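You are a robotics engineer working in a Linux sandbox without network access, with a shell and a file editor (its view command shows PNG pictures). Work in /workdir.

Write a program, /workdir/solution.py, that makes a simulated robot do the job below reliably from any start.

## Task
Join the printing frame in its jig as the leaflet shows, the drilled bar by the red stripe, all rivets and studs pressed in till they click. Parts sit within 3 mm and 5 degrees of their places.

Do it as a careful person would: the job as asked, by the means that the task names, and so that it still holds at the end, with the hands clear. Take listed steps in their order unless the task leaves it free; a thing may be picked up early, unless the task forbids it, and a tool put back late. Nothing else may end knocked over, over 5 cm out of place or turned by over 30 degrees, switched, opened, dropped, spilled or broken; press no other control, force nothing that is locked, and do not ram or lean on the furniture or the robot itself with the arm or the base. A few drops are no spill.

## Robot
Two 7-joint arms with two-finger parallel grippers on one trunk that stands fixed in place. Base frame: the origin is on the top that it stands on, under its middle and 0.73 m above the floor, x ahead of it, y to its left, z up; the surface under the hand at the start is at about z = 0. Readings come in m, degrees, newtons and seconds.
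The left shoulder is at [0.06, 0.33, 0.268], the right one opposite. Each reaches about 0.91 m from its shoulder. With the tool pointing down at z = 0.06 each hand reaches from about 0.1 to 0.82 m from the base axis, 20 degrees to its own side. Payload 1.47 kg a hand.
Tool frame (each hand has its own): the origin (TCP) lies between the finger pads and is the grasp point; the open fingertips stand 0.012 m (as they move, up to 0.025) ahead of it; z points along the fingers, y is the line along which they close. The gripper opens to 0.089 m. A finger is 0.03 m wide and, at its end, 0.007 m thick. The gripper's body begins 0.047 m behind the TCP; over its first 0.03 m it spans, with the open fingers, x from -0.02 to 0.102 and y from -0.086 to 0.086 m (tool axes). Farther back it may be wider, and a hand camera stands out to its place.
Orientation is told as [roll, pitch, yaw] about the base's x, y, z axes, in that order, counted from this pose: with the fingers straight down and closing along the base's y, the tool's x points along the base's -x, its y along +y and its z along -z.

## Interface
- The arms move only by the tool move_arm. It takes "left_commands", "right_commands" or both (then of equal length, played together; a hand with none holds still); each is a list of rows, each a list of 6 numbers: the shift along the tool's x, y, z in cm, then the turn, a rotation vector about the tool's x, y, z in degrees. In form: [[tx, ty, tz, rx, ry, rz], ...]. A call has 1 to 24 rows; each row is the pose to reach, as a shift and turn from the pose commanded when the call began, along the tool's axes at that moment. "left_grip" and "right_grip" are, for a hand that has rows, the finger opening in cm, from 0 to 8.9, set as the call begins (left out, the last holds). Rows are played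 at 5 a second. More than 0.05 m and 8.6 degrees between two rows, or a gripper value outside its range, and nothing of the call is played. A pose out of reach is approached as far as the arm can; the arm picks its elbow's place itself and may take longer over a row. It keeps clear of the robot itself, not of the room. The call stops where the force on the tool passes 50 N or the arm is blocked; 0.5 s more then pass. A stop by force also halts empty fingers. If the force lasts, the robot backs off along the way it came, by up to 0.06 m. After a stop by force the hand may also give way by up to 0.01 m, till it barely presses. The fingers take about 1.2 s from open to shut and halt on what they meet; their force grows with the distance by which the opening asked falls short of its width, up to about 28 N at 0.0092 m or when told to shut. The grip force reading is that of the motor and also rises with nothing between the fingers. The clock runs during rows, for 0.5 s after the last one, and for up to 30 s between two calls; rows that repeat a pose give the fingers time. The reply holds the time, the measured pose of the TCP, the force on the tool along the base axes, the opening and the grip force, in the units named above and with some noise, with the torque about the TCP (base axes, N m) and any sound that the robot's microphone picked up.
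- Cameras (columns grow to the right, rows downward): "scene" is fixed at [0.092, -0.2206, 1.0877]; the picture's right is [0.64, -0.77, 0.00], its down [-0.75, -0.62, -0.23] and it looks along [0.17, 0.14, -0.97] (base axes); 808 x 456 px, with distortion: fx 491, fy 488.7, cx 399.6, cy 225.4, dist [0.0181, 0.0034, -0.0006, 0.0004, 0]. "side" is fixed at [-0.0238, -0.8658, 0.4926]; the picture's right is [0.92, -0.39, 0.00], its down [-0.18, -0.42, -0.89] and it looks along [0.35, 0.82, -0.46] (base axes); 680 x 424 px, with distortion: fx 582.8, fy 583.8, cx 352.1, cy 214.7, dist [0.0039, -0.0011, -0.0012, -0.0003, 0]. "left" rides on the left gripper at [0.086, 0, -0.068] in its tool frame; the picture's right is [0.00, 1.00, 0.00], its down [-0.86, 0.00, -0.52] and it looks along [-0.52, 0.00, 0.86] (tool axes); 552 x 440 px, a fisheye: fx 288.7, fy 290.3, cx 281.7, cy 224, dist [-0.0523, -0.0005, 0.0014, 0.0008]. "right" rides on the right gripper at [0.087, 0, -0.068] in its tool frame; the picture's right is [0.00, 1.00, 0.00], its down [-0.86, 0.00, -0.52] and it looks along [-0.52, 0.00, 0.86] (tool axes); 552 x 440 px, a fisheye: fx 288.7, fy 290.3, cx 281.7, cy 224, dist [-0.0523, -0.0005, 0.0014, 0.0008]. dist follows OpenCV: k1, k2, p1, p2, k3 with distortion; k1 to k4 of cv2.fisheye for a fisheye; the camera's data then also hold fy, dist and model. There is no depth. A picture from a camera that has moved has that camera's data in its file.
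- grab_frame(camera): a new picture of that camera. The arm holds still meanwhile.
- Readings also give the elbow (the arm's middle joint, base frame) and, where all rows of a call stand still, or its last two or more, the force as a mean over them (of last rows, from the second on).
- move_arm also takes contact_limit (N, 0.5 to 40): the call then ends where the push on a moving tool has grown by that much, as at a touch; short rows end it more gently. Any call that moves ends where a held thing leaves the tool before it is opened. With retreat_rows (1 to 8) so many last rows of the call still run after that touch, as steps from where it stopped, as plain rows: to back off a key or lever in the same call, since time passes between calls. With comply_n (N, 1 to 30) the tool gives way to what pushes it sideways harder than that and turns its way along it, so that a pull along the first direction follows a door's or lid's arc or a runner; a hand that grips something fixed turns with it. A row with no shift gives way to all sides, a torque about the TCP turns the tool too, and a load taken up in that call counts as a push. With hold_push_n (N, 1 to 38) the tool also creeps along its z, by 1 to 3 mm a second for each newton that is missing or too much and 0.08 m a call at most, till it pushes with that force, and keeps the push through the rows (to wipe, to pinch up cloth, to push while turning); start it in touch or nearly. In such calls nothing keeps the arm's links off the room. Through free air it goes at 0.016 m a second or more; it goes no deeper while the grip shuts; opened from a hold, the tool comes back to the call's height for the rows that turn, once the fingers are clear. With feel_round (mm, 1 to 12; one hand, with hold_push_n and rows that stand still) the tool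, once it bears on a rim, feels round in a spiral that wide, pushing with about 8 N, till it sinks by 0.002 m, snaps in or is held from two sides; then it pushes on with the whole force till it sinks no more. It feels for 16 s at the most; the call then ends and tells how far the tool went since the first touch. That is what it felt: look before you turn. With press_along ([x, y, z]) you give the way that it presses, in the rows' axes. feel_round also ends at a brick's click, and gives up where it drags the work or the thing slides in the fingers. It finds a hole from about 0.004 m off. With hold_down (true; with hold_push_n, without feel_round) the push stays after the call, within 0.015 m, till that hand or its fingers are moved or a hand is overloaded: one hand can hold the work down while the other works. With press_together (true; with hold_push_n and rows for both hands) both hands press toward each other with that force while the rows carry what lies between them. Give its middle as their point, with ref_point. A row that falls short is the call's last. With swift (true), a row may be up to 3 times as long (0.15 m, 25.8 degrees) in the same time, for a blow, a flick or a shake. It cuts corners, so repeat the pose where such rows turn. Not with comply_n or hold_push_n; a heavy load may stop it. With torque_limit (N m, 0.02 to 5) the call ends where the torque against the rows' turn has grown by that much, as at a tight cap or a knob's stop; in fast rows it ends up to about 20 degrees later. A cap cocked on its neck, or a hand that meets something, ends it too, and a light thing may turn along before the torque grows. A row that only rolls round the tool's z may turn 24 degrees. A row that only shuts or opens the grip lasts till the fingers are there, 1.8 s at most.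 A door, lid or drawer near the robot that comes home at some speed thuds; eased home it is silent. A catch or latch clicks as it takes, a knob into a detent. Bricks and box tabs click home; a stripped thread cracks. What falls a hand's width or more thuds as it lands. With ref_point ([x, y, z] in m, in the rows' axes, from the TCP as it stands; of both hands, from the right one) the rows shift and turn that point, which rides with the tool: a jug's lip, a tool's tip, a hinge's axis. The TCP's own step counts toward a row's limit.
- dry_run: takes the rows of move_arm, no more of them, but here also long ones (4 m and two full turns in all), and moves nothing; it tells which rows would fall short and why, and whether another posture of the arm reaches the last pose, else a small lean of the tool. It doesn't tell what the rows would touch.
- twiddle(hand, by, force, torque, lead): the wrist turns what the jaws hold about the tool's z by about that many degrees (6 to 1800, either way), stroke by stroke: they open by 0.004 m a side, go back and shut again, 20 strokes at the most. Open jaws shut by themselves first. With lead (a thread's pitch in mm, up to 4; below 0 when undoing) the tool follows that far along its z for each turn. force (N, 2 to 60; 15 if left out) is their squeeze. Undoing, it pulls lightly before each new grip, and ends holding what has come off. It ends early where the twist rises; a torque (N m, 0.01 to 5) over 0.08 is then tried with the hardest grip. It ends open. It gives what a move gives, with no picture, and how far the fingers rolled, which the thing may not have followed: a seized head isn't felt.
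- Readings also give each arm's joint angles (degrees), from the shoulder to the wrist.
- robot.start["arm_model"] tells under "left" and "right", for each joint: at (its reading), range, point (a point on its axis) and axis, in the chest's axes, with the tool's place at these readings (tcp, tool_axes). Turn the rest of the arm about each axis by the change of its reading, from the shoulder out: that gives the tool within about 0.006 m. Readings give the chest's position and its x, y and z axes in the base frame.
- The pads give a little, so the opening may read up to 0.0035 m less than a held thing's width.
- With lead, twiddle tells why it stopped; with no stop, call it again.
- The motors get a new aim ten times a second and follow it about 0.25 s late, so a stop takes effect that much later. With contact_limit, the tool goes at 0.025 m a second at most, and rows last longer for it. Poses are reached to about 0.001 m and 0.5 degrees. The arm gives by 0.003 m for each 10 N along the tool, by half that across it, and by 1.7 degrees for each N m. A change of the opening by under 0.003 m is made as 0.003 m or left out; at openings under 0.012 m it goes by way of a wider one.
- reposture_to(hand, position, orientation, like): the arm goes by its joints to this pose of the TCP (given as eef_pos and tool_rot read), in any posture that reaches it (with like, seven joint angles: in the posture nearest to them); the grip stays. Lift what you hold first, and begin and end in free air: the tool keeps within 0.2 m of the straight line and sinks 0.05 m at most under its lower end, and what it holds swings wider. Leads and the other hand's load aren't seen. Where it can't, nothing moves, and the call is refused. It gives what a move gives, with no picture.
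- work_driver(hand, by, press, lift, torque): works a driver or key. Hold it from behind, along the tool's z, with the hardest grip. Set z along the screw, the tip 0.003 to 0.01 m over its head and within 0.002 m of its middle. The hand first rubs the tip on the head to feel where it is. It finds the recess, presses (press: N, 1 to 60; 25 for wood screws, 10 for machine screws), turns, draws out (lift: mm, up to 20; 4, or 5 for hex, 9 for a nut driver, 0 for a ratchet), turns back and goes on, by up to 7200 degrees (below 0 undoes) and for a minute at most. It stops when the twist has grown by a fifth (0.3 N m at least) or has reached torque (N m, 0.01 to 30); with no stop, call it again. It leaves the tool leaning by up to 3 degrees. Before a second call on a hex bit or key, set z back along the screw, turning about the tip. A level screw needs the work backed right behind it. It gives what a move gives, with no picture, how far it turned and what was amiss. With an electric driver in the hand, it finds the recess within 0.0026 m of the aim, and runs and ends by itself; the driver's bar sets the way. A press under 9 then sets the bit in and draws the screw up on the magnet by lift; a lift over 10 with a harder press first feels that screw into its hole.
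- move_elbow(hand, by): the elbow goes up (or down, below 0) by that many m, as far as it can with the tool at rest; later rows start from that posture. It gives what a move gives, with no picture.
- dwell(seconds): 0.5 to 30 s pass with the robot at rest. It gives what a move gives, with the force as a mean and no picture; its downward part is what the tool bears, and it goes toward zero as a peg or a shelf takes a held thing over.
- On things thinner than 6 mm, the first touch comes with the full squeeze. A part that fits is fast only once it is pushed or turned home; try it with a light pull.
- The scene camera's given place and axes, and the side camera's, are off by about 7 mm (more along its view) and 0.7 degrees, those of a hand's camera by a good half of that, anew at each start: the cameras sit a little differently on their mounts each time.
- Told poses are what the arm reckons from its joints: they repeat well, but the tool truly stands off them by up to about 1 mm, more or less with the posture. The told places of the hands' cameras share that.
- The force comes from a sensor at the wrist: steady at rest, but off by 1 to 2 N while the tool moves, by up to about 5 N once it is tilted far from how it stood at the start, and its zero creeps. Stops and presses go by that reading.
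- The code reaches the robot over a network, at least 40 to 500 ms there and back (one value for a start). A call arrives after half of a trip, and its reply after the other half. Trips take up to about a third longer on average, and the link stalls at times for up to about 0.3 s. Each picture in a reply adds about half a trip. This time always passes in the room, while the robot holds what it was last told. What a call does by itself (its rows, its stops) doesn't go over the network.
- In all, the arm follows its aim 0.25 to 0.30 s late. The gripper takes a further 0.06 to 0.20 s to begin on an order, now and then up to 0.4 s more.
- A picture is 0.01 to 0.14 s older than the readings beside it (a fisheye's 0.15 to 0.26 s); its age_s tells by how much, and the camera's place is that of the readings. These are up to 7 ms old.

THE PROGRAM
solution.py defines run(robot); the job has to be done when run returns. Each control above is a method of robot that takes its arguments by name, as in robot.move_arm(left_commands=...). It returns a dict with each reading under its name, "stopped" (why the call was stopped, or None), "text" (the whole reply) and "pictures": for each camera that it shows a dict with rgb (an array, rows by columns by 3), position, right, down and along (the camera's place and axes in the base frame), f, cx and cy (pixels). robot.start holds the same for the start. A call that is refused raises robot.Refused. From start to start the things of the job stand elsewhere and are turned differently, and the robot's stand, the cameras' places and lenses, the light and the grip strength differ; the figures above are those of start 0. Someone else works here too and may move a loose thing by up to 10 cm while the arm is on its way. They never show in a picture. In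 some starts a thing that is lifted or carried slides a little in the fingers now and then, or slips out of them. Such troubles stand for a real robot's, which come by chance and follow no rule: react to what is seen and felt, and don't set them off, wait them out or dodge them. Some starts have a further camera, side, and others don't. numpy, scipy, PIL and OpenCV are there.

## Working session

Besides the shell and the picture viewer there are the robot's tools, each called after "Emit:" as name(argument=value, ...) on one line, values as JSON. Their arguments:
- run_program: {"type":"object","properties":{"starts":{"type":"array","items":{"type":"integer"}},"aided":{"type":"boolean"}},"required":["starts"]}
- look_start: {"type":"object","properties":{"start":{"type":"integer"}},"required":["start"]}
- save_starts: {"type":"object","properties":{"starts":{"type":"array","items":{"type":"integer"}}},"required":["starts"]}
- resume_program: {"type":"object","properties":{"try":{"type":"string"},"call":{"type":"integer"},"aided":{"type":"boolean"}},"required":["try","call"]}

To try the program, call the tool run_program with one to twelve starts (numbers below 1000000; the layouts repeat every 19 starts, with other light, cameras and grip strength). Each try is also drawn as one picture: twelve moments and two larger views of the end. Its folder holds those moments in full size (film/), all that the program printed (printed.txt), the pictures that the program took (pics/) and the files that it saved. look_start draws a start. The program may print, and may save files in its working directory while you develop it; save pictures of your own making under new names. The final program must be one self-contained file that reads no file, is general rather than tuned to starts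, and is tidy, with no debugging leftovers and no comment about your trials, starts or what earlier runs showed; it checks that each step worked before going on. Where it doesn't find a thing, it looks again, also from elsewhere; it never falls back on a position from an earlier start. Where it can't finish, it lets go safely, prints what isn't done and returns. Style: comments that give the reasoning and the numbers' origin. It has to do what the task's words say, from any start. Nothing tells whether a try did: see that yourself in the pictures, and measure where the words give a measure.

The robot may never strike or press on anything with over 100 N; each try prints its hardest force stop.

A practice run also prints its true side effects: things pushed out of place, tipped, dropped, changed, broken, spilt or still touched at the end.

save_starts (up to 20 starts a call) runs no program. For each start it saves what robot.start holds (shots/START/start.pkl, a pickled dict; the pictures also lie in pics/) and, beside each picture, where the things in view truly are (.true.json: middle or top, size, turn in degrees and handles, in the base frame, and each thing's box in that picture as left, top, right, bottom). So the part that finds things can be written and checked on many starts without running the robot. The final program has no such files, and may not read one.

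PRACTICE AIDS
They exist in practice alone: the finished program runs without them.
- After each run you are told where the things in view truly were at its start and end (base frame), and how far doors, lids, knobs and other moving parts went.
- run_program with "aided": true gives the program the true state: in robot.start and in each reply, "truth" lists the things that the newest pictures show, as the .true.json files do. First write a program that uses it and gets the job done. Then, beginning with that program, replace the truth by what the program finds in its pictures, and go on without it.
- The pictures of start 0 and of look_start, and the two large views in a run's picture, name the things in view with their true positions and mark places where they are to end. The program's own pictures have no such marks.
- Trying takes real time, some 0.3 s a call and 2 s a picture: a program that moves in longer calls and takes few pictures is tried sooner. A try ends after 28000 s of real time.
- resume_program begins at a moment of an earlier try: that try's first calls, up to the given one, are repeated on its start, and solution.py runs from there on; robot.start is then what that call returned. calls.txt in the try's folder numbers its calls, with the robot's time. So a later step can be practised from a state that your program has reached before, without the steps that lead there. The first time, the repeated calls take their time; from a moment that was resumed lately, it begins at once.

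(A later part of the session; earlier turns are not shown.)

View /workdir/runs/014_start12/film.png

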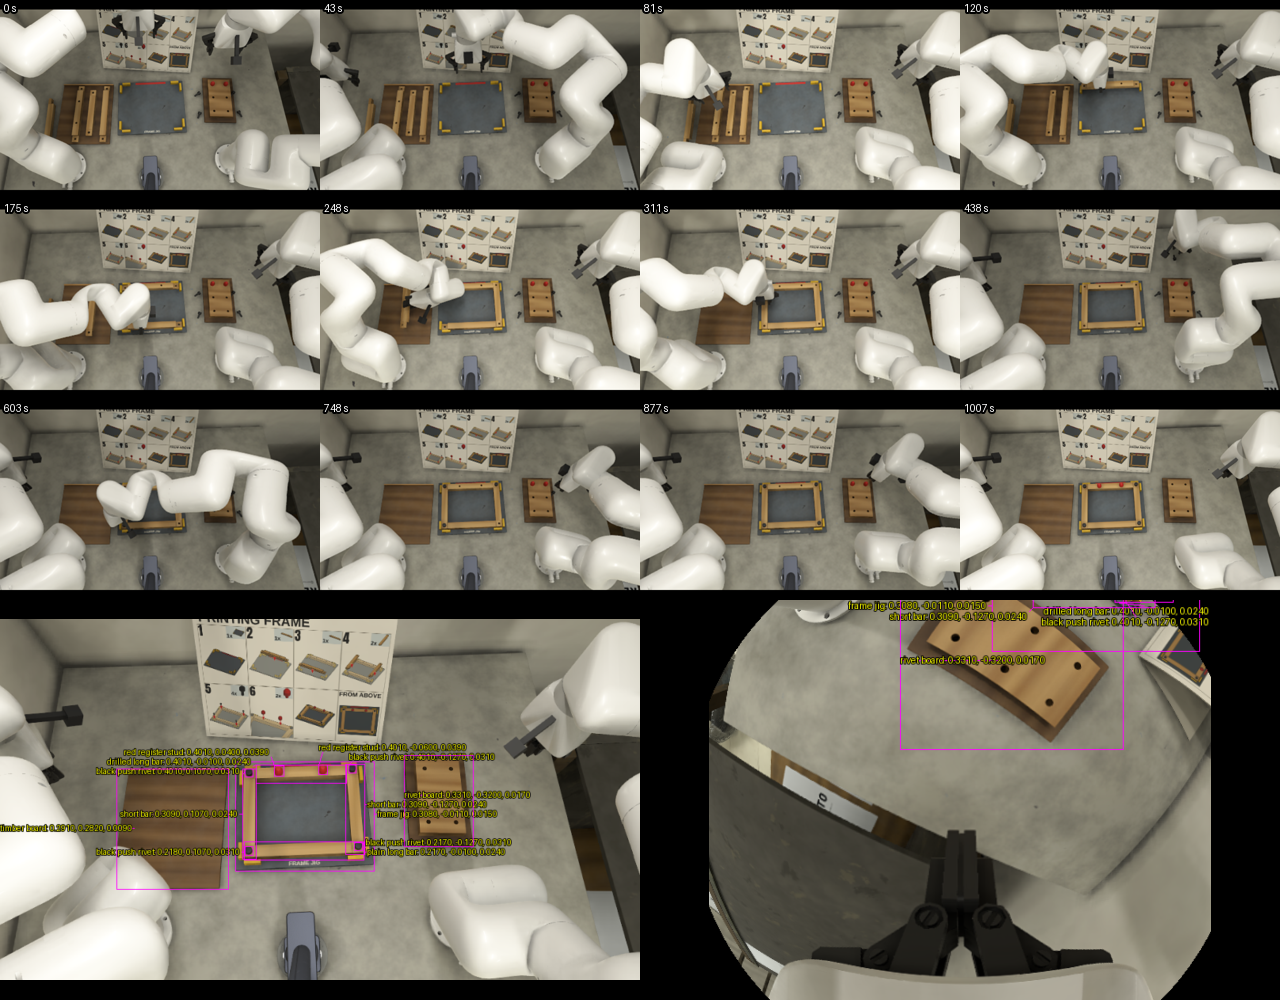

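```bash
cd /workdir && for s in 5 3 11 16 37; do echo == $s; grep " down out\|slid\|=====.*bar\|shoved" runs/014_start$s/trace.txt | cut -c1-130; done; echo; grep -n "# 394 drag" runs/014_start5/trace.txt
```

```text
== 5
  # 0 ===== drilled long bar 1 t=0
  # 65 down out -1.5 aside 0.0 [-1.  -0.4  0.2]
  # 66 slid [-0.3, 0.4, 0.2, 0.2, 0.1, -0.1]
  # 71 ===== plain long bar 1 t=150
  # 100 down out -1.5 aside 0.0 [-1.9  0.5 -1. ]
  # 101 slid [-0.3, 2.2, 0.7, 0.1, -0.1, -0.1]
  # 106 ===== first short bar 1 t=222
  # 114 ===== first short bar 2 t=240
  # 155 down out 1.0 aside 0.0 [ 0.5 -0.2 11. ]
  # 159 down out 1.0 aside 0.0 [ 0.5 -0.3 11. ]
  # 163 down out 1.0 aside 1.4 [ 0.5  1.5 11. ]
  # 167 down out 1.1 aside -1.4 [ 0.7 -0.7 10.6]
  # 171 down out 1.0 aside 2.8 [ 0.6  2.7 10.4]
  # 175 down out 1.2 aside -2.8 [ 0.7 -2.2  0.1]
  # 176 slid [-1.3, -0.6, 0.5, 0.2, 0.4, -0.2]
  # 181 ===== second short bar 1 t=370
  # 198 down out 1.0 aside 0.0 [ 0.7 -0.4 11.9]
  # 202 down out 1.8 aside 0.0 [ 1.2 -0.4  7.4]
  # 206 down out 1.3 aside 1.4 [ 1.2  1.4 -1.1]
  # 207 slid [-0.4, 0.8, 0.8, -0.0, 0.1, 0.0]
  # 218 shoved 8.451778689266526
== 3
  # 0 ===== drilled long bar 1 t=0
  # 65 down out -1.5 aside 0.0 [-0.7 -0.4  0.5]
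  # 66 slid [0.2, -0.4, 0.4, 0.1, 0.1, 0.0]
  # 71 ===== plain long bar 1 t=139
  # 88 down out -1.5 aside 0.0 [-1.3  0.3 -0.5]
  # 89 slid [0.0, -2.2, 0.3, -0.1, 0.3, -0.1]
  # 94 ===== first short bar 1 t=178
  # 111 down out 1.0 aside 0.0 [ 1.3 -0.3  9.7]
  # 115 down out 1.5 aside 0.0 [ 1.4  0.2 10.6]
  # 119 down out 1.4 aside 1.4 [ 1.1  1.6 10.2]
  # 123 down out 1.6 aside -1.4 [ 1.1 -1.1 -0.4]
  # 124 slid [-0.7, -0.4, 0.4, -0.1, 0.0, -0.1]
  # 129 ===== second short bar 1 t=233
  # 158 down out 1.0 aside 0.0 [1.  0.9 4.8]
  # 159 slid [0.4, -0.2, 1.3, -0.2, -0.5, -0.2]
  # 170 shoved 7.954140886929476
== 11
  # 0 ===== drilled long bar 1 t=0
  # 65 down out -1.5 aside 0.0 [-1.2 -0.5 -0.4]
  # 66 slid [-0.3, -0.1, -0.1, 0.1, 0.1, 0.1]
  # 71 ===== plain long bar 1 t=129
  # 88 down out -1.5 aside 0.0 [-1.6  0.4 -0.8]
  # 89 slid [-0.1, -2.1, 0.5, -0.1, -0.1, 0.1]
  # 94 ===== first short bar 1 t=168
  # 111 down out 1.0 aside 0.0 [ 0.9 -0.1 -0.7]
  # 112 slid [-0.1, 0.5, 0.7, 0.1, 0.3, 0.0]
  # 117 ===== second short bar 1 t=205
  # 134 down out 1.0 aside 0.0 [ 0.6 -0.3  8.9]
  # 138 down out 0.9 aside 0.0 [ 0.3 -0.2  7.8]
  # 142 down out 0.9 aside 1.4 [ 0.3  1.7 -0.5]
  # 143 slid [-0.7, 0.2, 0.1, 0.0, 0.2, -0.0]
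  # 154 shoved 8.172229901480582
== 16
  # 0 ===== drilled long bar 1 t=0
  # 65 down out -1.5 aside 0.0 [-0.7 -0.6  0.2]
  # 66 slid [-0.3, -0.2, 0.0, -0.2, 0.2, 0.1]
  # 71 ===== plain long bar 1 t=138
  # 88 down out -1.5 aside 0.0 [-1.6  0.2 -0.7]
  # 89 slid [0.2, -2.1, 0.3, 0.1, -0.0, 0.0]
  # 94 ===== first short bar 1 t=178
  # 111 down out 1.0 aside 0.0 [ 0.7  0.5 -0.9]
  # 112 slid [0.2, -0.5, 0.7, 0.1, 0.0, 0.1]
  # 117 ===== second short bar 1 t=217
  # 134 down out 1.0 aside 0.0 [ 1.3 -0.2  9.7]
  # 138 down out 2.3 aside 0.0 [ 1.9 -0.7  6.7]
  # 142 down out 2.3 aside 1.4 [ 1.6  1.4 -2. ]
  # 143 slid [0.5, -0.0, 0.3, -0.1, -0.0, 0.0]
  # 154 shoved 7.902429509708897
== 37
  # 0 ===== drilled long bar 1 t=0
  # 65 down out -1.5 aside 0.0 [-1.2  0.3 -0.6]
  # 66 slid [0.1, 0.1, -0.1, 0.2, 0.1, 0.1]
  # 71 ===== plain long bar 1 t=132
  # 88 down out -1.5 aside 0.0 [-2.  -0.1 -0.8]
  # 89 slid [-0.1, 1.8, 0.7, 0.1, 0.2, -0.0]
  # 94 ===== first short bar 1 t=170
  # 111 down out 1.0 aside 0.0 [ 0.6  0.7 -0.1]
  # 112 slid [-0.4, -0.3, 0.6, -0.1, 0.0, -0.1]
  # 117 ===== second short bar 1 t=207
  # 134 down out 1.0 aside 0.0 [0.8 0.  7.7]
  # 138 down out 2.8 aside 0.0 [ 2.5 -0.5 -0.8]
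  # 139 slid [-0.6, 0.4, -0.2, 0.1, -0.1, -0.0]
  # 150 shoved 7.996429724804039

620:  # 394 drag [323.7, -332.5, 50.6] [ -0. -30.   0.] [ 1. -0.  0.]
```

```bash
cd /workdir && awk '/===== fourth rivet 1/,/# 375/' runs/014_start19/trace.txt | grep -v "picture\|dwel\|    pin" | cut -c1-260 | head -50; grep -B3 -A3 stirred runs/014_start19/trace.txt | cut -c1-260
```

```text
  # 311 ===== fourth rivet 1 t=572
  [312 repo r t=574/684 p=[371.3, -432.3, 106.7] r=[0.0, -11.9, -150.2] F=[-0.1, -0.6, -0.2] w=0.0/20 q=[5, -10, -19, 148, -14, 51, -33] dq=0  ]
  [315 repo r t=579/689 p=[365.0, -439.1, 107.2] r=[0.0, -12.1, 60.0] F=[0.1, -0.3, -0.2] w=0.0/20 q=[-13, -17, -13, 157, 13, 40, 84] dq=1  ]
  [318 repo r t=585/695 p=[364.5, -430.2, 106.4] r=[-0.1, -11.8, -60.0] F=[0.0, -0.4, 0.0] w=0.0/21 q=[-8, -22, -8, 163, -22, 32, -118] dq=2  ]
  # 320 board [0.9, 0.5, -0.5, 0.1, -0.3, -0.1] support 0.82
  # 320   pin [367.3, -434.7, 7.8] [0.94 0.34 0.01] [0.77 0.77] [367.5, -433.7, 7.3] [0.94 0.35 0.03]
  # 320   pin [368.7, -429.7, 6.5] [-0.32 -0.81  0.5 ] [0.07 0.16] [368.6, -429.3, 5.8] [-0.27 -0.79  0.55]
  # 320   pin [368.7, -429.7, 6.5] [-0.32 -0.81  0.5 ] [0.05 0.38] [369.4, -425.8, 1.7] [-0.34 -0.85  0.41]
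  # 320   pin [370.9, -420.8, 4.7] [0.12 0.98 0.14] [0.27 0.  ] [370.3, -422.1, 4.4] [0.08 0.93 0.36]
  # 320   pin [370.9, -420.8, 4.7] [0.12 0.98 0.14] [0.25 0.  ] [370.3, -422.0, 4.3] [0.08 0.93 0.36]
  # 320 pin [367.3, -434.7, 7.8] -> [367.5, -433.7, 8.0] [0.94 0.35 0.03] [0.68 0.69]
  # 320 take rivet [7.9, -5.3, 20.2] [ 0.14  0.99 -0.  ] opening 42.7 tool [ 0.03  0.01 -1.  ]
  [321 move r t=591/703 p=[364.6, -430.1, 106.5] r=[-0.1, -11.8, -60.1] F=[0.0, -0.4, 0.0] w=42.9/0 q=[-8, -22, -8, 163, -22, 32, -118] {'right_grip': 4.27} ] err=[-0.2, 0.2, -0.2, 0.1, 0.2, -0.1]
  [322 repo r t=593/704 p=[374.2, -440.6, 98.6] r=[1.7, 0.1, -77.8] F=[0.0, -0.5, 0.2] w=42.9/0 q=[-42, -15, 23, 156, 11, 37, -130] dq=3  ]
  [323 move r t=595/706 p=[373.9, -440.4, 68.9] r=[1.6, 0.0, -77.8] F=[0.0, -0.4, -0.2] w=42.9/0 q=[-42, -10, 24, 157, 9, 30, -129] {'contact_limit': 8} ] err=[0.1, 0.0, 0.6, 0.0, -0.0, -0.1]
  # 325 below [-0.5  1.   0. ] [-0.0, -0.0, 0.0] support 0.82
  [326 move r t=598/708 p=[373.7, -439.2, 56.5] r=[1.6, 0.0, -77.8] F=[-0.3, -0.4, 0.2] w=42.9/0 q=[-42, -7, 24, 158, 8, 27, -128] {'contact_limit': 8} ] err=[0.4, 0.2, 0.2, 0.0, -0.0, -0.1]
  [327 move r t=602/712 p=[373.6, -439.3, 28.4] r=[1.7, 0.0, -77.8] F=[-0.1, -0.2, 0.0] w=42.9/0 q=[-43, -1, 24, 158, 3, 21, -124] {'contact_limit': 3} ] err=[0.3, 0.1, 0.1, 0.0, -0.1, -0.1]
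  [328 move r t=604/713 p=[373.7, -439.3, 28.5] r=[1.7, 0.0, -77.8] F=[-0.1, -0.2, 0.3] w=31.4/28 q=[-43, -1, 24, 158, 3, 21, -124] {'right_grip': 0} ] err=[0.4, 0.1, 0.2, 0.0, -0.1, -0.1]
  # 328 width 31.4 of 31.7
  [329 move r t=605/715 p=[373.3, -439.3, 53.1] r=[1.7, 0.0, -77.8] F=[-0.1, -0.4, 0.1] w=31.8/29 q=[-42, -6, 23, 158, 8, 27, -128] {'contact_limit': 30} ] err=[-0.0, 0.1, -0.2, 0.0, -0.1, -0.1]
  [330 move r t=606/716 p=[373.3, -439.4, 98.9] r=[1.7, -0.1, -77.8] F=[0.1, -0.5, -0.1] w=31.4/28 q=[-40, -16, 21, 156, 11, 37, -130]  ] err=[-0.0, 0.0, 0.6, -0.1, -0.1, -0.1]
  # 330 lay down [550.0, -450.0, 7.8] [-0.5  -0.87  0.  ] fall 0.0 tool [ 0.02 -0.01 -1.  ]
  [331 repo r t=610/721 p=[518.4, -443.7, 96.0] r=[0.1, 0.8, 164.0] F=[0.2, -0.3, -0.3] w=0.0/20 q=[-16, 11, 2, 127, -1, 41, 3] dq=20  stopped (right hand): the held thing left the tool; the commanded pose is now the measured one]
  # 331 TROUBLE the rivet has slipped out of the fingers
  # 331 ===== fourth rivet 2 t=610
  [332 repo r t=611/722 p=[518.6, -443.7, 196.4] r=[0.2, 1.0, 164.0] F=[0.1, -0.6, 0.3] w=0.0/21 q=[-16, 2, 2, 120, 0, 57, 2] dq=0  ]
  [333 repo r t=615/725 p=[293.7, -13.2, 310.3] r=[-0.2, 4.9, 9.0] F=[0.0, -0.6, 0.1] w=0.0/20 q=[24, -15, 24, 117, 9, 81, -143] dq=2  ]
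  [334 repo r t=616/726 p=[293.8, -13.2, 209.5] r=[-0.3, 5.1, 9.0] F=[-0.2, -0.1, 0.0] w=0.0/21 q=[25, -11, 25, 130, 9, 64, -143] dq=3  ]
  [337 repo r t=620/731 p=[312.3, 1.0, 209.8] r=[-0.3, 5.0, -110.9] F=[-0.1, -0.5, 0.1] w=0.0/20 q=[36, -13, 15, 134, 6, 54, -22] dq=1  ]
  [340 repo r t=625/735 p=[316.1, -21.7, 210.1] r=[0.0, 4.8, 129.0] F=[-0.1, -0.5, 0.3] w=0.0/20 q=[33, -12, 18, 132, -1, 60, 103] dq=2  ]
  # 342 built drilled long bar [0.2, 0.7, 0.0, 0.0, 0.0, -0.1] support 0.81
  # 342 built plain long bar [-0.0, 0.9, -0.0, 0.0, 0.0, 179.9] support 0.82
  # 342 built first short bar [0.4, -0.6, 0.0, 0.0, 0.0, 0.1] support 0.76
  # 342 built second short bar [-0.1, 0.2, -0.0, 0.0, 0.0, 179.7] support 0.74
  # 342 built first rivet [0.3, 0.6, 0.0, -0.3, 0.1, -0.0] support 0.49
  # 342 built second rivet [-0.5, 0.2, 0.4, -0.1, -0.2, -0.0] support 0.36
  # 342 built third rivet [-0.1, 0.6, -0.2, -0.3, -0.1, -0.0] support 0.42
  [343 repo r t=632/743 p=[538.7, -433.5, 246.9] r=[-0.1, 0.1, -169.1] F=[-0.3, -0.4, 0.4] w=0.0/20 q=[4, 3, -17, 110, 1, 67, -24] dq=0  ]
  [346 repo r t=637/747 p=[470.5, -467.2, 247.1] r=[0.0, -0.2, 40.9] F=[-0.2, -0.5, 0.1] w=0.0/21 q=[-10, -8, -8, 122, -1, 65, 121] dq=0  ]
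  [349 repo r t=644/753 p=[492.7, -401.8, 246.5] r=[-0.1, -0.2, -79.0] F=[-0.3, -0.6, 0.1] w=0.0/20 q=[6, -7, -15, 121, -2, 66, -109] dq=6  ]
  [352 repo r t=649/758 p=[525.8, -471.1, 246.2] r=[-0.2, 0.0, 131.0] F=[0.0, -0.7, -0.1] w=0.0/20 q=[-1, 3, -16, 111, 1, 66, 31] dq=2  ]
  # 354   pin [535.6, -451.0, 5.7] [-0.08 -0.99 -0.06] [0.85 0.86] [535.2, -451.8, 6.8] [ 0.   -1.    0.03]
  # 354   pin [539.9, -454.2, 8.2] [-0.42  0.37  0.83] [0.1  0.72] [539.9, -456.8, 4.7] [-0.34  0.52  0.78]
  # 354   pin [539.9, -454.2, 8.2] [-0.42  0.37  0.83] [0.33 0.71] [536.6, -453.2, 2.1] [-0.16  0.33  0.93]
  # 354 survey [ 0.5  -0.44  0.02] [('stud', [400.1, -377.7, 33.0, -0.0, 0.0, -0.0]), ('stud', [399.8, -317.8, 33.0, -0.0, -0.0, 0.0]), ('rivet', [535.2, -451.8, 8.1, -9.7, -124.6, -120.4])]
  [355 repo r t=655/766 p=[531.6, -454.9, 106.8] r=[0.3, -12.0, 40.6] F=[-0.3, -0.6, 0.2] w=0.0/20 q=[-11, 10, -7, 128, 19, 37, 107] dq=1  ]
  [358 repo r t=660/770 p=[540.0, -451.1, 106.6] r=[-0.1, -12.0, -169.0] F=[0.1, -0.6, -0.2] w=0.0/21 q=[-12, 21, -1, 109, -5, 62, -20] dq=2  ]
  [361 repo r t=663/774 p=[534.1, -446.7, 106.9] r=[0.0, -12.0, -79.0] F=[-0.2, -0.5, -0.2] w=0.0/20 q=[-8, 11, -2, 127, -17, 39, -98] dq=3  ]
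  # 363   pin [535.2, -451.8, 8.1] [ 0.   -1.    0.03] [0.86 0.85] [535.0, -451.5, 6.7] [ 0.   -1.    0.03]
  [419 move r t=763/857 p=[216.8, -128.3, 79.1] r=[0.0, 0.2, -150.2] F=[0.3, -0.7, 0.7] w=0.0/20 q=[36, -29, 20, 170, 15, 38, 12] {'contact_limit': 3} stopped in row 13 (right hand): touch] err=[0.3, 0.4, 0.0, 0.1, -0.2, -0.2]
  # 419 touch [0.3 0.4 9.8]
  [420 move r t=769/866 p=[216.7, -128.4, 71.5] r=[-0.1, 0.2, -150.1] F=[-0.7, 0.2, 3.0] w=0.0/21 q=[36, -27, 20, 171, 15, 36, 12] {'hold_push_n': 4} ]
  # 420 stirred [0.2 0.3 2.2] [-0.7  0.2  3. ]
  [421 move r t=771/870 p=[216.9, -127.6, 70.2] r=[0.0, 0.2, -150.1] F=[-4.1, -4.8, 19.6] w=0.0/22 q=[36, -26, 20, 171, 15, 35, 12] {'hold_push_n': 20} heard: snap]
  # 421 pressed 20 True [0.4 1.1 0.9] [-4.1 -4.8 19.6]
  [422 move r t=773/872 p=[216.3, -129.0, 133.0] r=[-0.1, 0.0, -150.2] F=[-0.3, -0.7, -0.4] w=0.0/20 q=[36, -39, 17, 166, 14, 53, 12]  ] err=[0.0, 0.0, 0.0, 0.0, 0.0, 0.0]
```

```bash
cd /workdir && awk '/===== plain long bar 1/,/# 218/' runs/014_start5/trace.txt | grep "^  #" | grep -v "   bar " | cut -c1-200; echo; awk '/===== plain long bar 1/,/# 170/' runs/014_start3/trace.txt | grep "^  #" | grep -v "   bar " | cut -c1-200
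```

```text
  # 71 ===== plain long bar 1 t=150
  # 83 survey [0.32 0.28 0.02] [('plain bar', [292.3, 196.2, 19.1, -0.4, 0.2, 5.0]), ('short bar', [286.9, 254.3, 19.2, -0.6, 0.2, 4.9]), ('short bar', [310.2, 416.8, 17.4, -6.1, 2.4, 36.5])]
  # 83 take plain bar [-38.0, 0.0, 21.0] [0. 0. 1.] opening 44.0 tool [-0. -0. -1.]
  # 87 below [0.9 0.9 1.6] [0.2, 0.1, -0.1] support 0.92
  # 90 width 25.8 of 26.0
  # 95 in hand [-1.9 -0.1 -1.6] [0.1, -0.1, 0.1] support 0.82
  # 95 jig [-1.5, 0.7, 0.4, 0.0, -0.0, 0.1] support 0.78
  # 98 in hand [ 0.1 -0.  -0.1] [0.1, 0.0, 0.0] support 0.84
  # 98 jig [-1.7, 1.2, 0.9, 0.1, 0.1, 0.1] support 0.87
  # 100 down out -1.5 aside 0.0 [-1.9  0.5 -1. ]
  # 101 slid [-0.3, 2.2, 0.7, 0.1, -0.1, -0.1]
  # 106 jig [-1.7, 0.8, 0.4, -0.0, -0.1, 0.1] support 0.83
  # 106 built plain long bar [-0.9, -0.9, -0.0, 0.0, 0.0, 179.9] support 0.81
  # 106 ===== first short bar 1 t=222
  # 106 take short bar [-12.9, 0.0, 26.9] [0.21 0.   0.98] opening 44.0 tool [-0.21 -0.02 -0.98]
  # 110 below [1.2 0.5 1.2] [0.0, 0.1, -0.1] support 0.93
  # 113 width 0.0 of 26.0
  # 114 TROUBLE the fingers missed the short bar
  # 114 ===== first short bar 2 t=240
  # 124 built drilled long bar [-0.4, 0.6, -0.0, 0.0, 0.0, 179.9] support 0.75
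  # 124 built plain long bar [-0.2, -1.2, -0.0, -0.0, 0.0, -179.9] support 0.79
  # 138 survey [0.29 0.25 0.02] [('short bar', [280.7, 318.6, 19.2, 1.0, 0.3, 6.9]), ('short bar', [310.7, 417.1, 17.1, -6.6, 2.1, 36.5])]
  # 138 take short bar [-12.9, 0.0, 26.9] [0.21 0.   0.98] opening 44.0 tool [-0.21 -0.03 -0.98]
  # 142 below [ 1.1 -0.2  1.2] [-0.2, 0.0, -0.1] support 0.93
  # 145 width 25.8 of 26.0
  # 150 in hand [-2.4 -0.  -1.4] [-0.0, 0.0, 0.1] support 0.61
  # 150 jig [0.4, 0.8, 0.1, -0.0, -0.2, 0.1] support 0.74
  # 153 in hand [ 0.1 -0.   0. ] [0.0, 0.1, 0.0] support 0.65
  # 153 jig [0.4, 1.0, 0.0, 0.2, 0.1, 0.1] support 0.73
  # 155 down out 1.0 aside 0.0 [ 0.5 -0.2 11. ]
  # 159 down out 1.0 aside 0.0 [ 0.5 -0.3 11. ]
  # 163 down out 1.0 aside 1.4 [ 0.5  1.5 11. ]
  # 167 down out 1.1 aside -1.4 [ 0.7 -0.7 10.6]
  # 171 down out 1.0 aside 2.8 [ 0.6  2.7 10.4]
  # 175 down out 1.2 aside -2.8 [ 0.7 -2.2  0.1]
  # 176 slid [-1.3, -0.6, 0.5, 0.2, 0.4, -0.2]
  # 181 jig [0.4, 1.0, 0.1, 0.1, -0.1, 0.1] support 0.71
  # 181 built first short bar [1.1, -0.6, -0.0, -0.0, 0.0, -0.1] support 0.89
  # 181 ===== second short bar 1 t=370
  # 181 take short bar [-13.2, 0.0, 22.0] [-0. -0.  1.] opening 44.0 tool [-0.06 -0.04 -1.  ]
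  # 185 below [ 1.1 -0.3  1.8] [-0.7, 0.1, 0.1] support 0.82
  # 188 width 25.8 of 26.0
  # 193 in hand [-0.9 -0.1 -3.2] [-0.0, -1.6, 0.1] support 0.79
  # 193 jig [0.5, 0.4, 0.4, -0.2, 0.0, 0.1] support 0.88
  # 196 in hand [-0. -0.  0.] [-0.0, -0.1, 0.0] support 0.68
  # 196 jig [0.5, 0.5, 0.6, -0.2, -0.2, 0.0] support 0.91
  # 198 down out 1.0 aside 0.0 [ 0.7 -0.4 11.9]
  # 202 down out 1.8 aside 0.0 [ 1.2 -0.4  7.4]
  # 206 down out 1.3 aside 1.4 [ 1.2  1.4 -1.1]
  # 207 slid [-0.4, 0.8, 0.8, -0.0, 0.1, 0.0]
  # 212 jig [0.5, 0.5, 0.5, -0.1, -0.1, -0.0] support 0.88
  # 212 built second short bar [0.4, 0.4, -0.0, -0.0, -0.0, 0.0] support 0.90
  # 212 ===== first rivet 1 t=427
  # 216 jig [-1.0, -0.0, 0.3, 0.1, -0.1, 0.1] support 0.87
  # 218 shoved 8.451778689266526

  # 71 ===== plain long bar 1 t=139
  # 71 take plain bar [-38.0, 0.0, 21.0] [-0.  0.  1.] opening 44.0 tool [-0. -0. -1.]
  # 75 below [0.5 0.5 1. ] [0.2, 0.0, -0.1] support 0.92
  # 78 width 26.0 of 26.0
  # 83 in hand [-1.8 -0.1 -1.8] [0.0, -0.2, 0.1] support 0.83
  # 83 jig [-0.1, 1.7, 1.1, 0.0, -0.0, 0.0] support 0.82
  # 86 in hand [ 0.2  0.1 -0.1] [0.0, 0.1, -0.0] support 0.75
  # 86 jig [0.1, 1.7, 1.3, 0.1, 0.0, 0.0] support 0.80
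  # 88 down out -1.5 aside 0.0 [-1.3  0.3 -0.5]
  # 89 slid [0.0, -2.2, 0.3, -0.1, 0.3, -0.1]
  # 94 jig [0.2, 1.8, 1.5, 0.2, -0.1, -0.0] support 0.83
  # 94 built plain long bar [1.2, -1.0, -0.0, -0.0, 0.0, -0.1] support 0.76
  # 94 ===== first short bar 1 t=178
  # 94 take short bar [-13.0, 0.0, 21.0] [ 0. -0.  1.] opening 44.0 tool [ 0.  0. -1.]
  # 98 below [ 0.7 -0.1  1. ] [-0.0, 0.2, -0.1] support 0.94
  # 101 width 26.0 of 26.0
  # 106 in hand [-1.7 -0.1 -1.7] [-0.0, -0.2, 0.0] support 0.69
  # 106 jig [-1.7, 1.8, 0.6, -0.1, -0.2, 0.1] support 0.89
  # 109 in hand [ 0.4  0.  -0.1] [-0.0, 0.0, -0.0] support 0.69
  # 109 jig [-1.2, 1.7, 0.8, -0.1, -0.2, 0.1] support 0.85
  # 111 down out 1.0 aside 0.0 [ 1.3 -0.3  9.7]
  # 115 down out 1.5 aside 0.0 [ 1.4  0.2 10.6]
  # 119 down out 1.4 aside 1.4 [ 1.1  1.6 10.2]
  # 123 down out 1.6 aside -1.4 [ 1.1 -1.1 -0.4]
  # 124 slid [-0.7, -0.4, 0.4, -0.1, 0.0, -0.1]
  # 129 jig [-1.0, 2.0, 0.4, 0.0, -0.1, 0.1] support 0.88
  # 129 built first short bar [0.7, 0.1, 0.0, 0.0, 0.0, -0.1] support 0.90
  # 129 ===== second short bar 1 t=233
  # 141 survey [0.32 0.28 0.02] [('short bar', [268.9, 408.0, 19.5, -17.4, 1.1, 16.3])]
  # 141 take short bar [-13.2, 0.0, 21.9] [0. 0. 1.] opening 44.0 tool [-0.06 -0.02 -1.  ]
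  # 145 below [ 0.9 -0.4 -0.1] [0.0, 0.3, -0.2] support 0.65
  # 148 width 26.0 of 26.0
  # 153 in hand [-0.7 -0.1 -2.1] [0.0, 2.8, 0.1] support 0.75
  # 153 jig [-0.6, 0.3, 0.5, 0.0, 0.0, 0.1] support 0.86
  # 156 in hand [ 0.  -0.  -0.1] [0.0, 0.1, -0.0] support 0.74
  # 156 jig [-0.4, 0.0, 1.2, 0.1, -0.2, 0.0] support 0.88
  # 158 down out 1.0 aside 0.0 [1.  0.9 4.8]
  # 159 slid [0.4, -0.2, 1.3, -0.2, -0.5, -0.2]
  # 164 jig [-0.3, -0.1, 0.8, -0.1, -0.1, 0.0] support 0.90
  # 164 built second short bar [-0.7, 0.3, -0.0, -0.0, 0.0, 179.9] support 0.90
  # 164 ===== first rivet 1 t=295
  # 168 jig [0.0, 1.5, 0.9, 0.0, -0.1, -0.0] support 0.85
  # 170 shoved 7.954140886929476
```

```bash
cd /workdir && awk '/# 152 /,/# 176/' runs/014_start5/trace.txt | grep -v "picture\|dwel" | cut -c1-250
```

```text
(no output)
```

```bash
cd /workdir && cat dev/base.py; ls runs/014_start5 | head -30; grep -n "^  \[15[0-9] \|^  \[16[0-9] \|^  \[17[0-6] " runs/014_start5/trace.txt | cut -c1-240
```

```text
import sys,pickle,glob,json,os,time
_s=''.join(open(f).read() for f in sorted(glob.glob('/workdir/src/[a-y]*.py'))); open('/workdir/v/all_src.py','w').write(_s); exec(compile(_s,'/workdir/v/all_src.py','exec'))
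np.set_printoptions(precision=4,suppress=True,linewidth=170)
def draw(view,things,k=2,crop=None,meas=True):
    im=np.clip(view.colour[:,:,::-1]*150,0,255).astype(np.uint8); im=cv2.resize(im,None,fx=k,fy=k,interpolation=cv2.INTER_CUBIC)
    for t in things:
        o=Outline(view,t,[u for u in things if u is not t]).measure(3)
        for p,h in zip(o.pixel,o.hits()):
            cv2.circle(im,tuple(np.round(((p+0.5)*k-0.5)*16).astype(int)),16,(0,255,0) if h>0.4 else (255,0,255),-1,cv2.LINE_AA,4)
    cs,_=cv2.findContours(cv2.resize(view.clear(),None,fx=k,fy=k).astype(np.uint8),cv2.RETR_LIST,cv2.CHAIN_APPROX_NONE); cv2.drawContours(im,cs,-1,(255,128,0),1)
    if crop is not None:
        P,s=crop; c=(view.project(np.array(P))+0.5)*k; im=cv2.getRectSubPix(im,(s,s),(float(c[0]),float(c[1])))
    return im
def mosaic(ims,n,name='/workdir/v/a.png'):
    ims=list(ims)
    while len(ims)%n: ims.append(ims[0]*0)
    cv2.imwrite(name,np.vstack([np.hstack(ims[i:i+n]) for i in range(0,len(ims),n)]))
def dimfit(groups,fn,par,free,reaches=(8,6,4,3,3,3),cams=True):
    """groups: list of (thing, freedom, views, others); fits poses, camera mounts and shape parameters"""
    cl=list({id(v.camera):v.camera for g in groups for v in g[2]}.values()) if cams else []
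    n=len(free)+6*len(groups)+6*len(cl)
    for reach in reaches:
        base=fn(**par); D=[[ (b.corners-a.corners)/0.01 for a,b in zip(base,fn(**{**par,k:par[k]+0.01}))] for k in free]
        H=np.zeros((n,n)); g=np.zeros(n); E=[]
        for gi,(t,fr,views,oth) in enumerate(groups):
            t.solids=base
            for v in views:
                o=Outline(v,t,oth).measure(reach)
                if not len(o.local): continue
                e,rate,w=o.errors(); J=np.zeros((len(e),n)); rl=rate@t.T[:3,:3]
                for si,s in enumerate(base):
                    m=o.solid==si
                    if not m.any(): continue
                    i0,i1=s.edges[o.edge[m],0],s.edges[o.edge[m],1]
                    f=(np.linalg.norm(o.local[m]-s.corners[i0],axis=1)/np.linalg.norm(s.corners[i1]-s.corners[i0],axis=1))[:,None]
                    for k in range(len(free)): J[m,k]=((D[k][si][i0]*(1-f)+D[k][si][i1]*f)*rl[m]).sum(1)
                a=len(free)+6*gi; J[:,a:a+6]=np.hstack([rl,np.cross(o.local,rl)])*np.array(fr)
                if cams:
                    a=len(free)+6*len(groups)+6*[id(c) for c in cl].index(id(v.camera)); rc=rate@v.T[:3,:3]
                    J[:,a:a+6]=-np.hstack([rc,np.cross(apply(inv(v.T),w),rc)])
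                W=o.weights(e,reach); H+=(J.T*W)@J; g+=(J.T*W)@e; E+=list(o.hits())
        H+=np.diag(np.r_[[0.3]*len(free),([4e4]*3+[100]*3)*(len(groups)+len(cl))]); x=np.linalg.solve(H,g)
        for k,name in enumerate(free): par[name]+=x[k]
        for gi,G in enumerate(groups): a=len(free)+6*gi; G[0].T=G[0].T@nudge(x[a:a+6])
        for ci,c in enumerate(cl): a=len(free)+6*len(groups)+6*ci; c.mount=c.mount@nudge(x[a:a+6])
    for G in groups: G[0].solids=fn(**par)
    print('hits %.2f'%np.mean(E),{k:round(float(v),2) for k,v in par.items()})
    return par
def tw(T): return np.r_[T[:3,3]*1000,Rotation.from_matrix(T[:3,:3]).as_rotvec(degrees=True)].round(2)
def load(run):
    D=pickle.load(open(glob.glob(f'/workdir/runs/{run}*/log.pkl')[0],'rb')); st=D['start']
    C={h:Camera(st['pictures'][h]['rgb']) for h in ('left','right')}; V=[]
    def tool(r,h): return pose(r[h+'_eef_pos'],Rotation.from_euler('xyz',r[h+'_tool_rot'],degrees=True).as_matrix()@DOWN)
    M={h:inv(tool(st,h))@View(C[h],st['pictures'][h],None,0).told for h in C}
    for l in D['log']:
        h=l['cam']; p=dict(l['pic']); p['rgb']=cv2.imdecode(p['rgb'],1)
        if h not in C: V.append(p); continue
        v=View(C[h],p,None,l['read'][h+'_width']); v.tool=v.told@inv(M[h]); v.hand=h; v.truth=l['truth']; v.read=l['read']; v.n=l['n']; V.append(v)
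    return st,C,V
def loadcal(n,run='007'):
    st,C,V=load(f'{run}_start{n}'); M,JT=pickle.load(open('/workdir/v/mounts.pkl','rb'))[n]
    for h in C: C[h].mount=M[h]
    return st,[v for v in V if v.hand=='left'],[v for v in V if v.hand=='right'],JT
SH={**BARS,**PINS,'jig':JIG,'board':RIVET_BOARD,'leaflet':LEAFLET}
def loadrun(run,ck=None):
    """views with calibrated cameras and the things of a checkpoint"""
    d=glob.glob(f'/workdir/runs/{run}*')[0]; st,C,V=load(run)
    cks=sorted(glob.glob(d+'/ck_*.pkl'),key=lambda f:int(f.split('_')[-1][:-4]))
    K=pickle.load(open(cks[-1] if ck is None else f'{d}/ck_{ck}.pkl' if isinstance(ck,int) else ck,'rb'))
    for h in C: C[h].mount=K['arms'][h]['mount']
    up=lambda t: None if t is None else BACK_OF_TABLE if t=='back' else Thing(t[0],SH[t[0]],t[1])
    sc=Scene(); sc.jig,sc.board,sc.leaflet=up(K['jig']),up(K['board']),up(K['leaflet']); sc.loose=[up(t) for t in K['loose']]; sc.built={k:up(t) for k,t in K['built'].items()}
    return st,V,sc
def note(*a): print(*a)
class Fake:
    class Refused(Exception): pass
    def __init__(s,n): s.start=pickle.load(open(f'/workdir/shots/{n}/start.pkl','rb'))
def fakejob(n):
    job=Job(Fake(n)); sc=job.scene
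    tr=json.load(open(glob.glob(f'/workdir/shots/{n}/**/*scene.true.json',recursive=True)[0]))['things']
    for f in glob.glob(f'/workdir/shots/{n}/**/*.true.json',recursive=True):
        tr+=[t for t in json.load(open(f))['things'] if not any(t['centre']==u['centre'] for u in tr)]
    job.truth=tr
    for t in tr:
        T=upright(*t['centre'][:2],0,t['yaw'])
        if 'jig' in t['name']: sc.jig=Thing('jig',JIG,T)
        if 'leaflet' in t['name']: sc.leaflet=Thing('leaflet',LEAFLET,T@pose((0,-0.096,0)))
        if 'rivet board' in t['name']: sc.board=Thing('board',RIVET_BOARD,T)
    for a in (job.left,job.right):
        T=looking_down((0.33,0.44*a.side,0.26),120*a.side); q=a.linkage.postures(T); a.q=q[a.strain(q).argmin()]; a.T=a.aim=T
    return job
def ckjob(run,ck):
    """a Job at a checkpoint, with both arms parked"""
    st,V,sc=loadrun(run,ck); F=Fake.__new__(Fake); F.start=st; job=Job(F); vars(job.scene).update(vars(sc))
    for a in job.arms:
        T=looking_down((0.33,0.44*a.side,0.26),120*a.side); q=a.linkage.postures(T); a.q=q[a.strain(q).argmin()]; a.T=a.aim=T
    return job,V
calls.txt
ck_0.pkl
ck_106.pkl
ck_114.pkl
ck_181.pkl
ck_212.pkl
ck_273.pkl
ck_315.pkl
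ck_342.pkl
ck_385.pkl
ck_400.pkl
ck_425.pkl
ck_466.pkl
ck_504.pkl
ck_542.pkl
ck_71.pkl
film
film.png
log.pkl
pics
printed.txt
solution.py
trace.txt
200:  [150 picture 36 left]
203:  [151 move l t=321/393 p=[330.0, -127.8, 78.8] r=[0.0, -12.0, -180.0] F=[0.0, -0.4, 0.0] w=25.8/28 q=[45, 28, 12, 106, 5, 54, 53] {'contact_limit': 8} ] err=[-0.0, 0.2, 0.6, 0.2, -0.0, -0.1]
204:  [152 dwel r t=322/394 p=[329.6, -439.7, 259.6] r=[0.1, 0.2, -59.9] F=[-0.8, 1.0, -0.5] w=88.7/0 q=[-17, -37, -4, 144, -3, 73, -140] {'seconds': 0.5} ]
205:  [153 picture 37 left]
208:  [154 move l t=324/397 p=[329.8, -128.8, 72.3] r=[0.0, -12.1, -179.9] F=[0.0, -0.5, 0.1] w=25.8/28 q=[45, 28, 12, 106, 5, 54, 53] {'contact_limit': 8} ] err=[-0.2, 0.4, -0.3, -0.1, 0.2, -0.0]
209:  [155 move l t=328/403 p=[329.8, -128.7, 56.6] r=[-0.1, -11.6, -180.0] F=[-0.5, 0.1, 0.9] w=25.8/27 q=[46, 30, 12, 106, 5, 51, 53] {'contact_limit': 8} stopped in row 16 (left hand): touch] err=[-0.2, 0.5, 0.0, -0.0, -0.3, -0.2]
211:  [156 move l t=329/405 p=[329.9, -128.7, 58.5] r=[-0.1, -11.7, -180.0] F=[-0.2, -0.4, 0.1] w=25.8/28 q=[46, 30, 12, 106, 5, 51, 53] {'contact_limit': 8} ] err=[-0.1, -0.5, -0.1, -0.0, -0.2, -0.2]
212:  [157 move l t=331/410 p=[329.8, -128.8, 58.6] r=[-0.1, -11.7, -180.0] F=[0.0, 0.7, 0.0] w=25.8/28 q=[46, 30, 12, 106, 5, 52, 53] {'contact_limit': 3} stopped in row 9 (left hand): touch] err=[-0.2, -0.0, 0.0, -0.0, -0.2, -0.2]
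213:  [158 move l t=332/412 p=[329.8, -128.7, 58.6] r=[-0.1, -11.7, -180.0] F=[0.0, 0.3, 0.2] w=25.8/28 q=[46, 30, 12, 106, 5, 52, 53] {'contact_limit': 8} ] err=[-0.2, 0.5, 0.0, -0.0, -0.2, -0.2]
214:  [159 move l t=334/417 p=[329.7, -128.7, 56.6] r=[-0.2, -11.5, -180.0] F=[-0.5, 0.3, 1.7] w=25.8/27 q=[46, 30, 12, 106, 5, 51, 53] {'contact_limit': 8} stopped in row 6 (left hand): touch] err=[-0.3, 0.5, 0.0, 0.1, -0.4, -0.2]
216:  [160 move l t=336/418 p=[329.8, -128.7, 58.3] r=[-0.2, -11.7, -180.0] F=[0.0, -0.3, 0.0] w=25.8/28 q=[46, 30, 12, 106, 5, 52, 53] {'contact_limit': 8} ] err=[-0.2, -0.5, -0.3, 0.1, -0.2, -0.2]
217:  [161 move l t=338/423 p=[329.9, -128.8, 57.8] r=[-0.2, -11.7, -180.0] F=[0.3, 0.5, 0.0] w=25.8/28 q=[46, 30, 12, 106, 5, 52, 53] {'contact_limit': 3} stopped in row 9 (left hand): touch] err=[-0.1, 0.0, -0.8, 0.1, -0.2, -0.2]
218:  [162 move l t=339/425 p=[331.2, -128.9, 58.2] r=[-0.2, -11.7, -180.0] F=[-0.1, 0.2, -0.1] w=25.8/28 q=[46, 30, 12, 106, 5, 52, 53] {'contact_limit': 8} ] err=[-0.2, 0.3, -0.4, 0.1, -0.2, -0.2]
219:  [163 move l t=341/428 p=[331.5, -128.7, 56.6] r=[-0.2, -11.6, -180.0] F=[-0.2, -0.2, 0.4] w=25.8/29 q=[46, 30, 12, 106, 5, 51, 53] {'contact_limit': 8} stopped in row 3 (left hand): touch] err=[0.1, 0.5, 0.0, 0.1, -0.3, -0.2]
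221:  [164 move l t=342/430 p=[331.5, -128.9, 58.3] r=[-0.2, -11.7, -180.0] F=[-0.1, -0.4, 0.0] w=25.8/28 q=[45, 30, 12, 106, 5, 52, 53] {'contact_limit': 8} ] err=[0.1, -0.7, -0.3, 0.1, -0.2, -0.2]
222:  [165 move l t=344/435 p=[331.5, -128.9, 58.4] r=[-0.2, -11.7, -180.0] F=[0.1, 0.4, 0.0] w=25.8/28 q=[45, 30, 12, 106, 5, 52, 53] {'contact_limit': 3} stopped in row 9 (left hand): touch] err=[0.1, 0.0, -0.2, 0.1, -0.2, -0.2]
223:  [166 move l t=345/437 p=[329.3, -128.9, 57.9] r=[-0.3, -11.6, -180.0] F=[0.0, 1.4, -0.5] w=25.8/28 q=[46, 30, 12, 106, 5, 52, 53] {'contact_limit': 8} ] err=[0.7, 0.4, -0.7, 0.2, -0.3, -0.2]
224:  [167 move l t=347/442 p=[329.3, -128.9, 56.2] r=[-0.4, -11.3, -180.0] F=[-0.4, 0.7, 0.2] w=25.8/27 q=[46, 30, 12, 106, 4, 51, 54] {'contact_limit': 8} stopped in row 6 (left hand): touch] err=[0.7, 0.4, 0.0, 0.3, -0.6, -0.2]
226:  [168 move l t=348/444 p=[329.3, -129.0, 58.1] r=[-0.4, -11.8, -179.9] F=[-0.2, -0.3, -0.2] w=25.8/28 q=[46, 30, 12, 106, 5, 52, 53] {'contact_limit': 8} ] err=[0.7, -0.7, -0.1, 0.3, -0.1, -0.1]
227:  [169 move l t=351/449 p=[329.6, -128.8, 57.6] r=[-0.3, -11.9, -180.0] F=[0.2, 0.4, 0.0] w=25.8/28 q=[46, 30, 12, 106, 5, 52, 53] {'contact_limit': 3} stopped in row 9 (left hand): touch] err=[1.0, 0.0, -0.6, 0.2, 0.0, -0.2]
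228:  [170 move l t=352/452 p=[333.6, -129.1, 58.4] r=[-0.4, -11.9, -179.9] F=[-0.2, 1.2, 0.1] w=25.8/28 q=[45, 30, 12, 105, 5, 52, 53] {'contact_limit': 8} ] err=[0.8, 0.1, 0.2, 0.3, 0.0, -0.1]
229:  [171 move l t=354/457 p=[332.7, -128.8, 56.0] r=[-0.3, -11.8, 180.0] F=[-1.5, 1.0, 1.5] w=25.8/28 q=[45, 30, 12, 106, 5, 52, 53] {'contact_limit': 8} stopped in row 6 (left hand): touch] err=[-0.1, 0.4, 0.0, 0.2, -0.1, -0.2]
231:  [172 move l t=355/458 p=[333.6, -128.1, 57.8] r=[-0.3, -11.9, -179.9] F=[-0.3, -0.6, -0.3] w=25.8/28 q=[45, 30, 12, 106, 5, 52, 53] {'contact_limit': 8} ] err=[0.8, 0.1, -0.2, 0.2, 0.0, -0.1]
232:  [173 move l t=358/462 p=[333.4, -129.0, 57.8] r=[-0.3, -11.9, -180.0] F=[0.0, 0.6, -0.2] w=25.8/28 q=[45, 30, 12, 105, 5, 52, 53] {'contact_limit': 3} stopped in row 10 (left hand): touch] err=[0.6, 0.0, -0.2, 0.2, 0.0, -0.2]
233:  [174 move l t=359/465 p=[327.6, -129.2, 58.5] r=[-0.4, -11.8, -180.0] F=[0.6, 1.7, 0.3] w=25.8/28 q=[46, 30, 12, 106, 5, 52, 53] {'contact_limit': 8} ] err=[0.4, 0.2, 0.5, 0.3, -0.1, -0.2]
234:  [175 move l t=363/474 p=[327.8, -128.9, 45.7] r=[-0.3, -12.4, -180.0] F=[-0.3, 0.5, 1.2] w=25.8/28 q=[45, 31, 12, 106, 5, 50, 53] {'contact_limit': 8} stopped in row 15 (left hand): touch] err=[0.6, 0.5, 0.0, 0.2, 0.5, -0.2]
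236:  [176 move l t=365/478 p=[328.9, -128.9, 45.9] r=[-0.3, -12.3, -180.0] F=[-3.6, -0.7, 1.3] w=25.8/28 q=[45, 31, 12, 106, 5, 51, 53] {'contact_limit': 8} ] err=[-1.1, -0.5, -0.2, 0.2, 0.4, -0.2]
```

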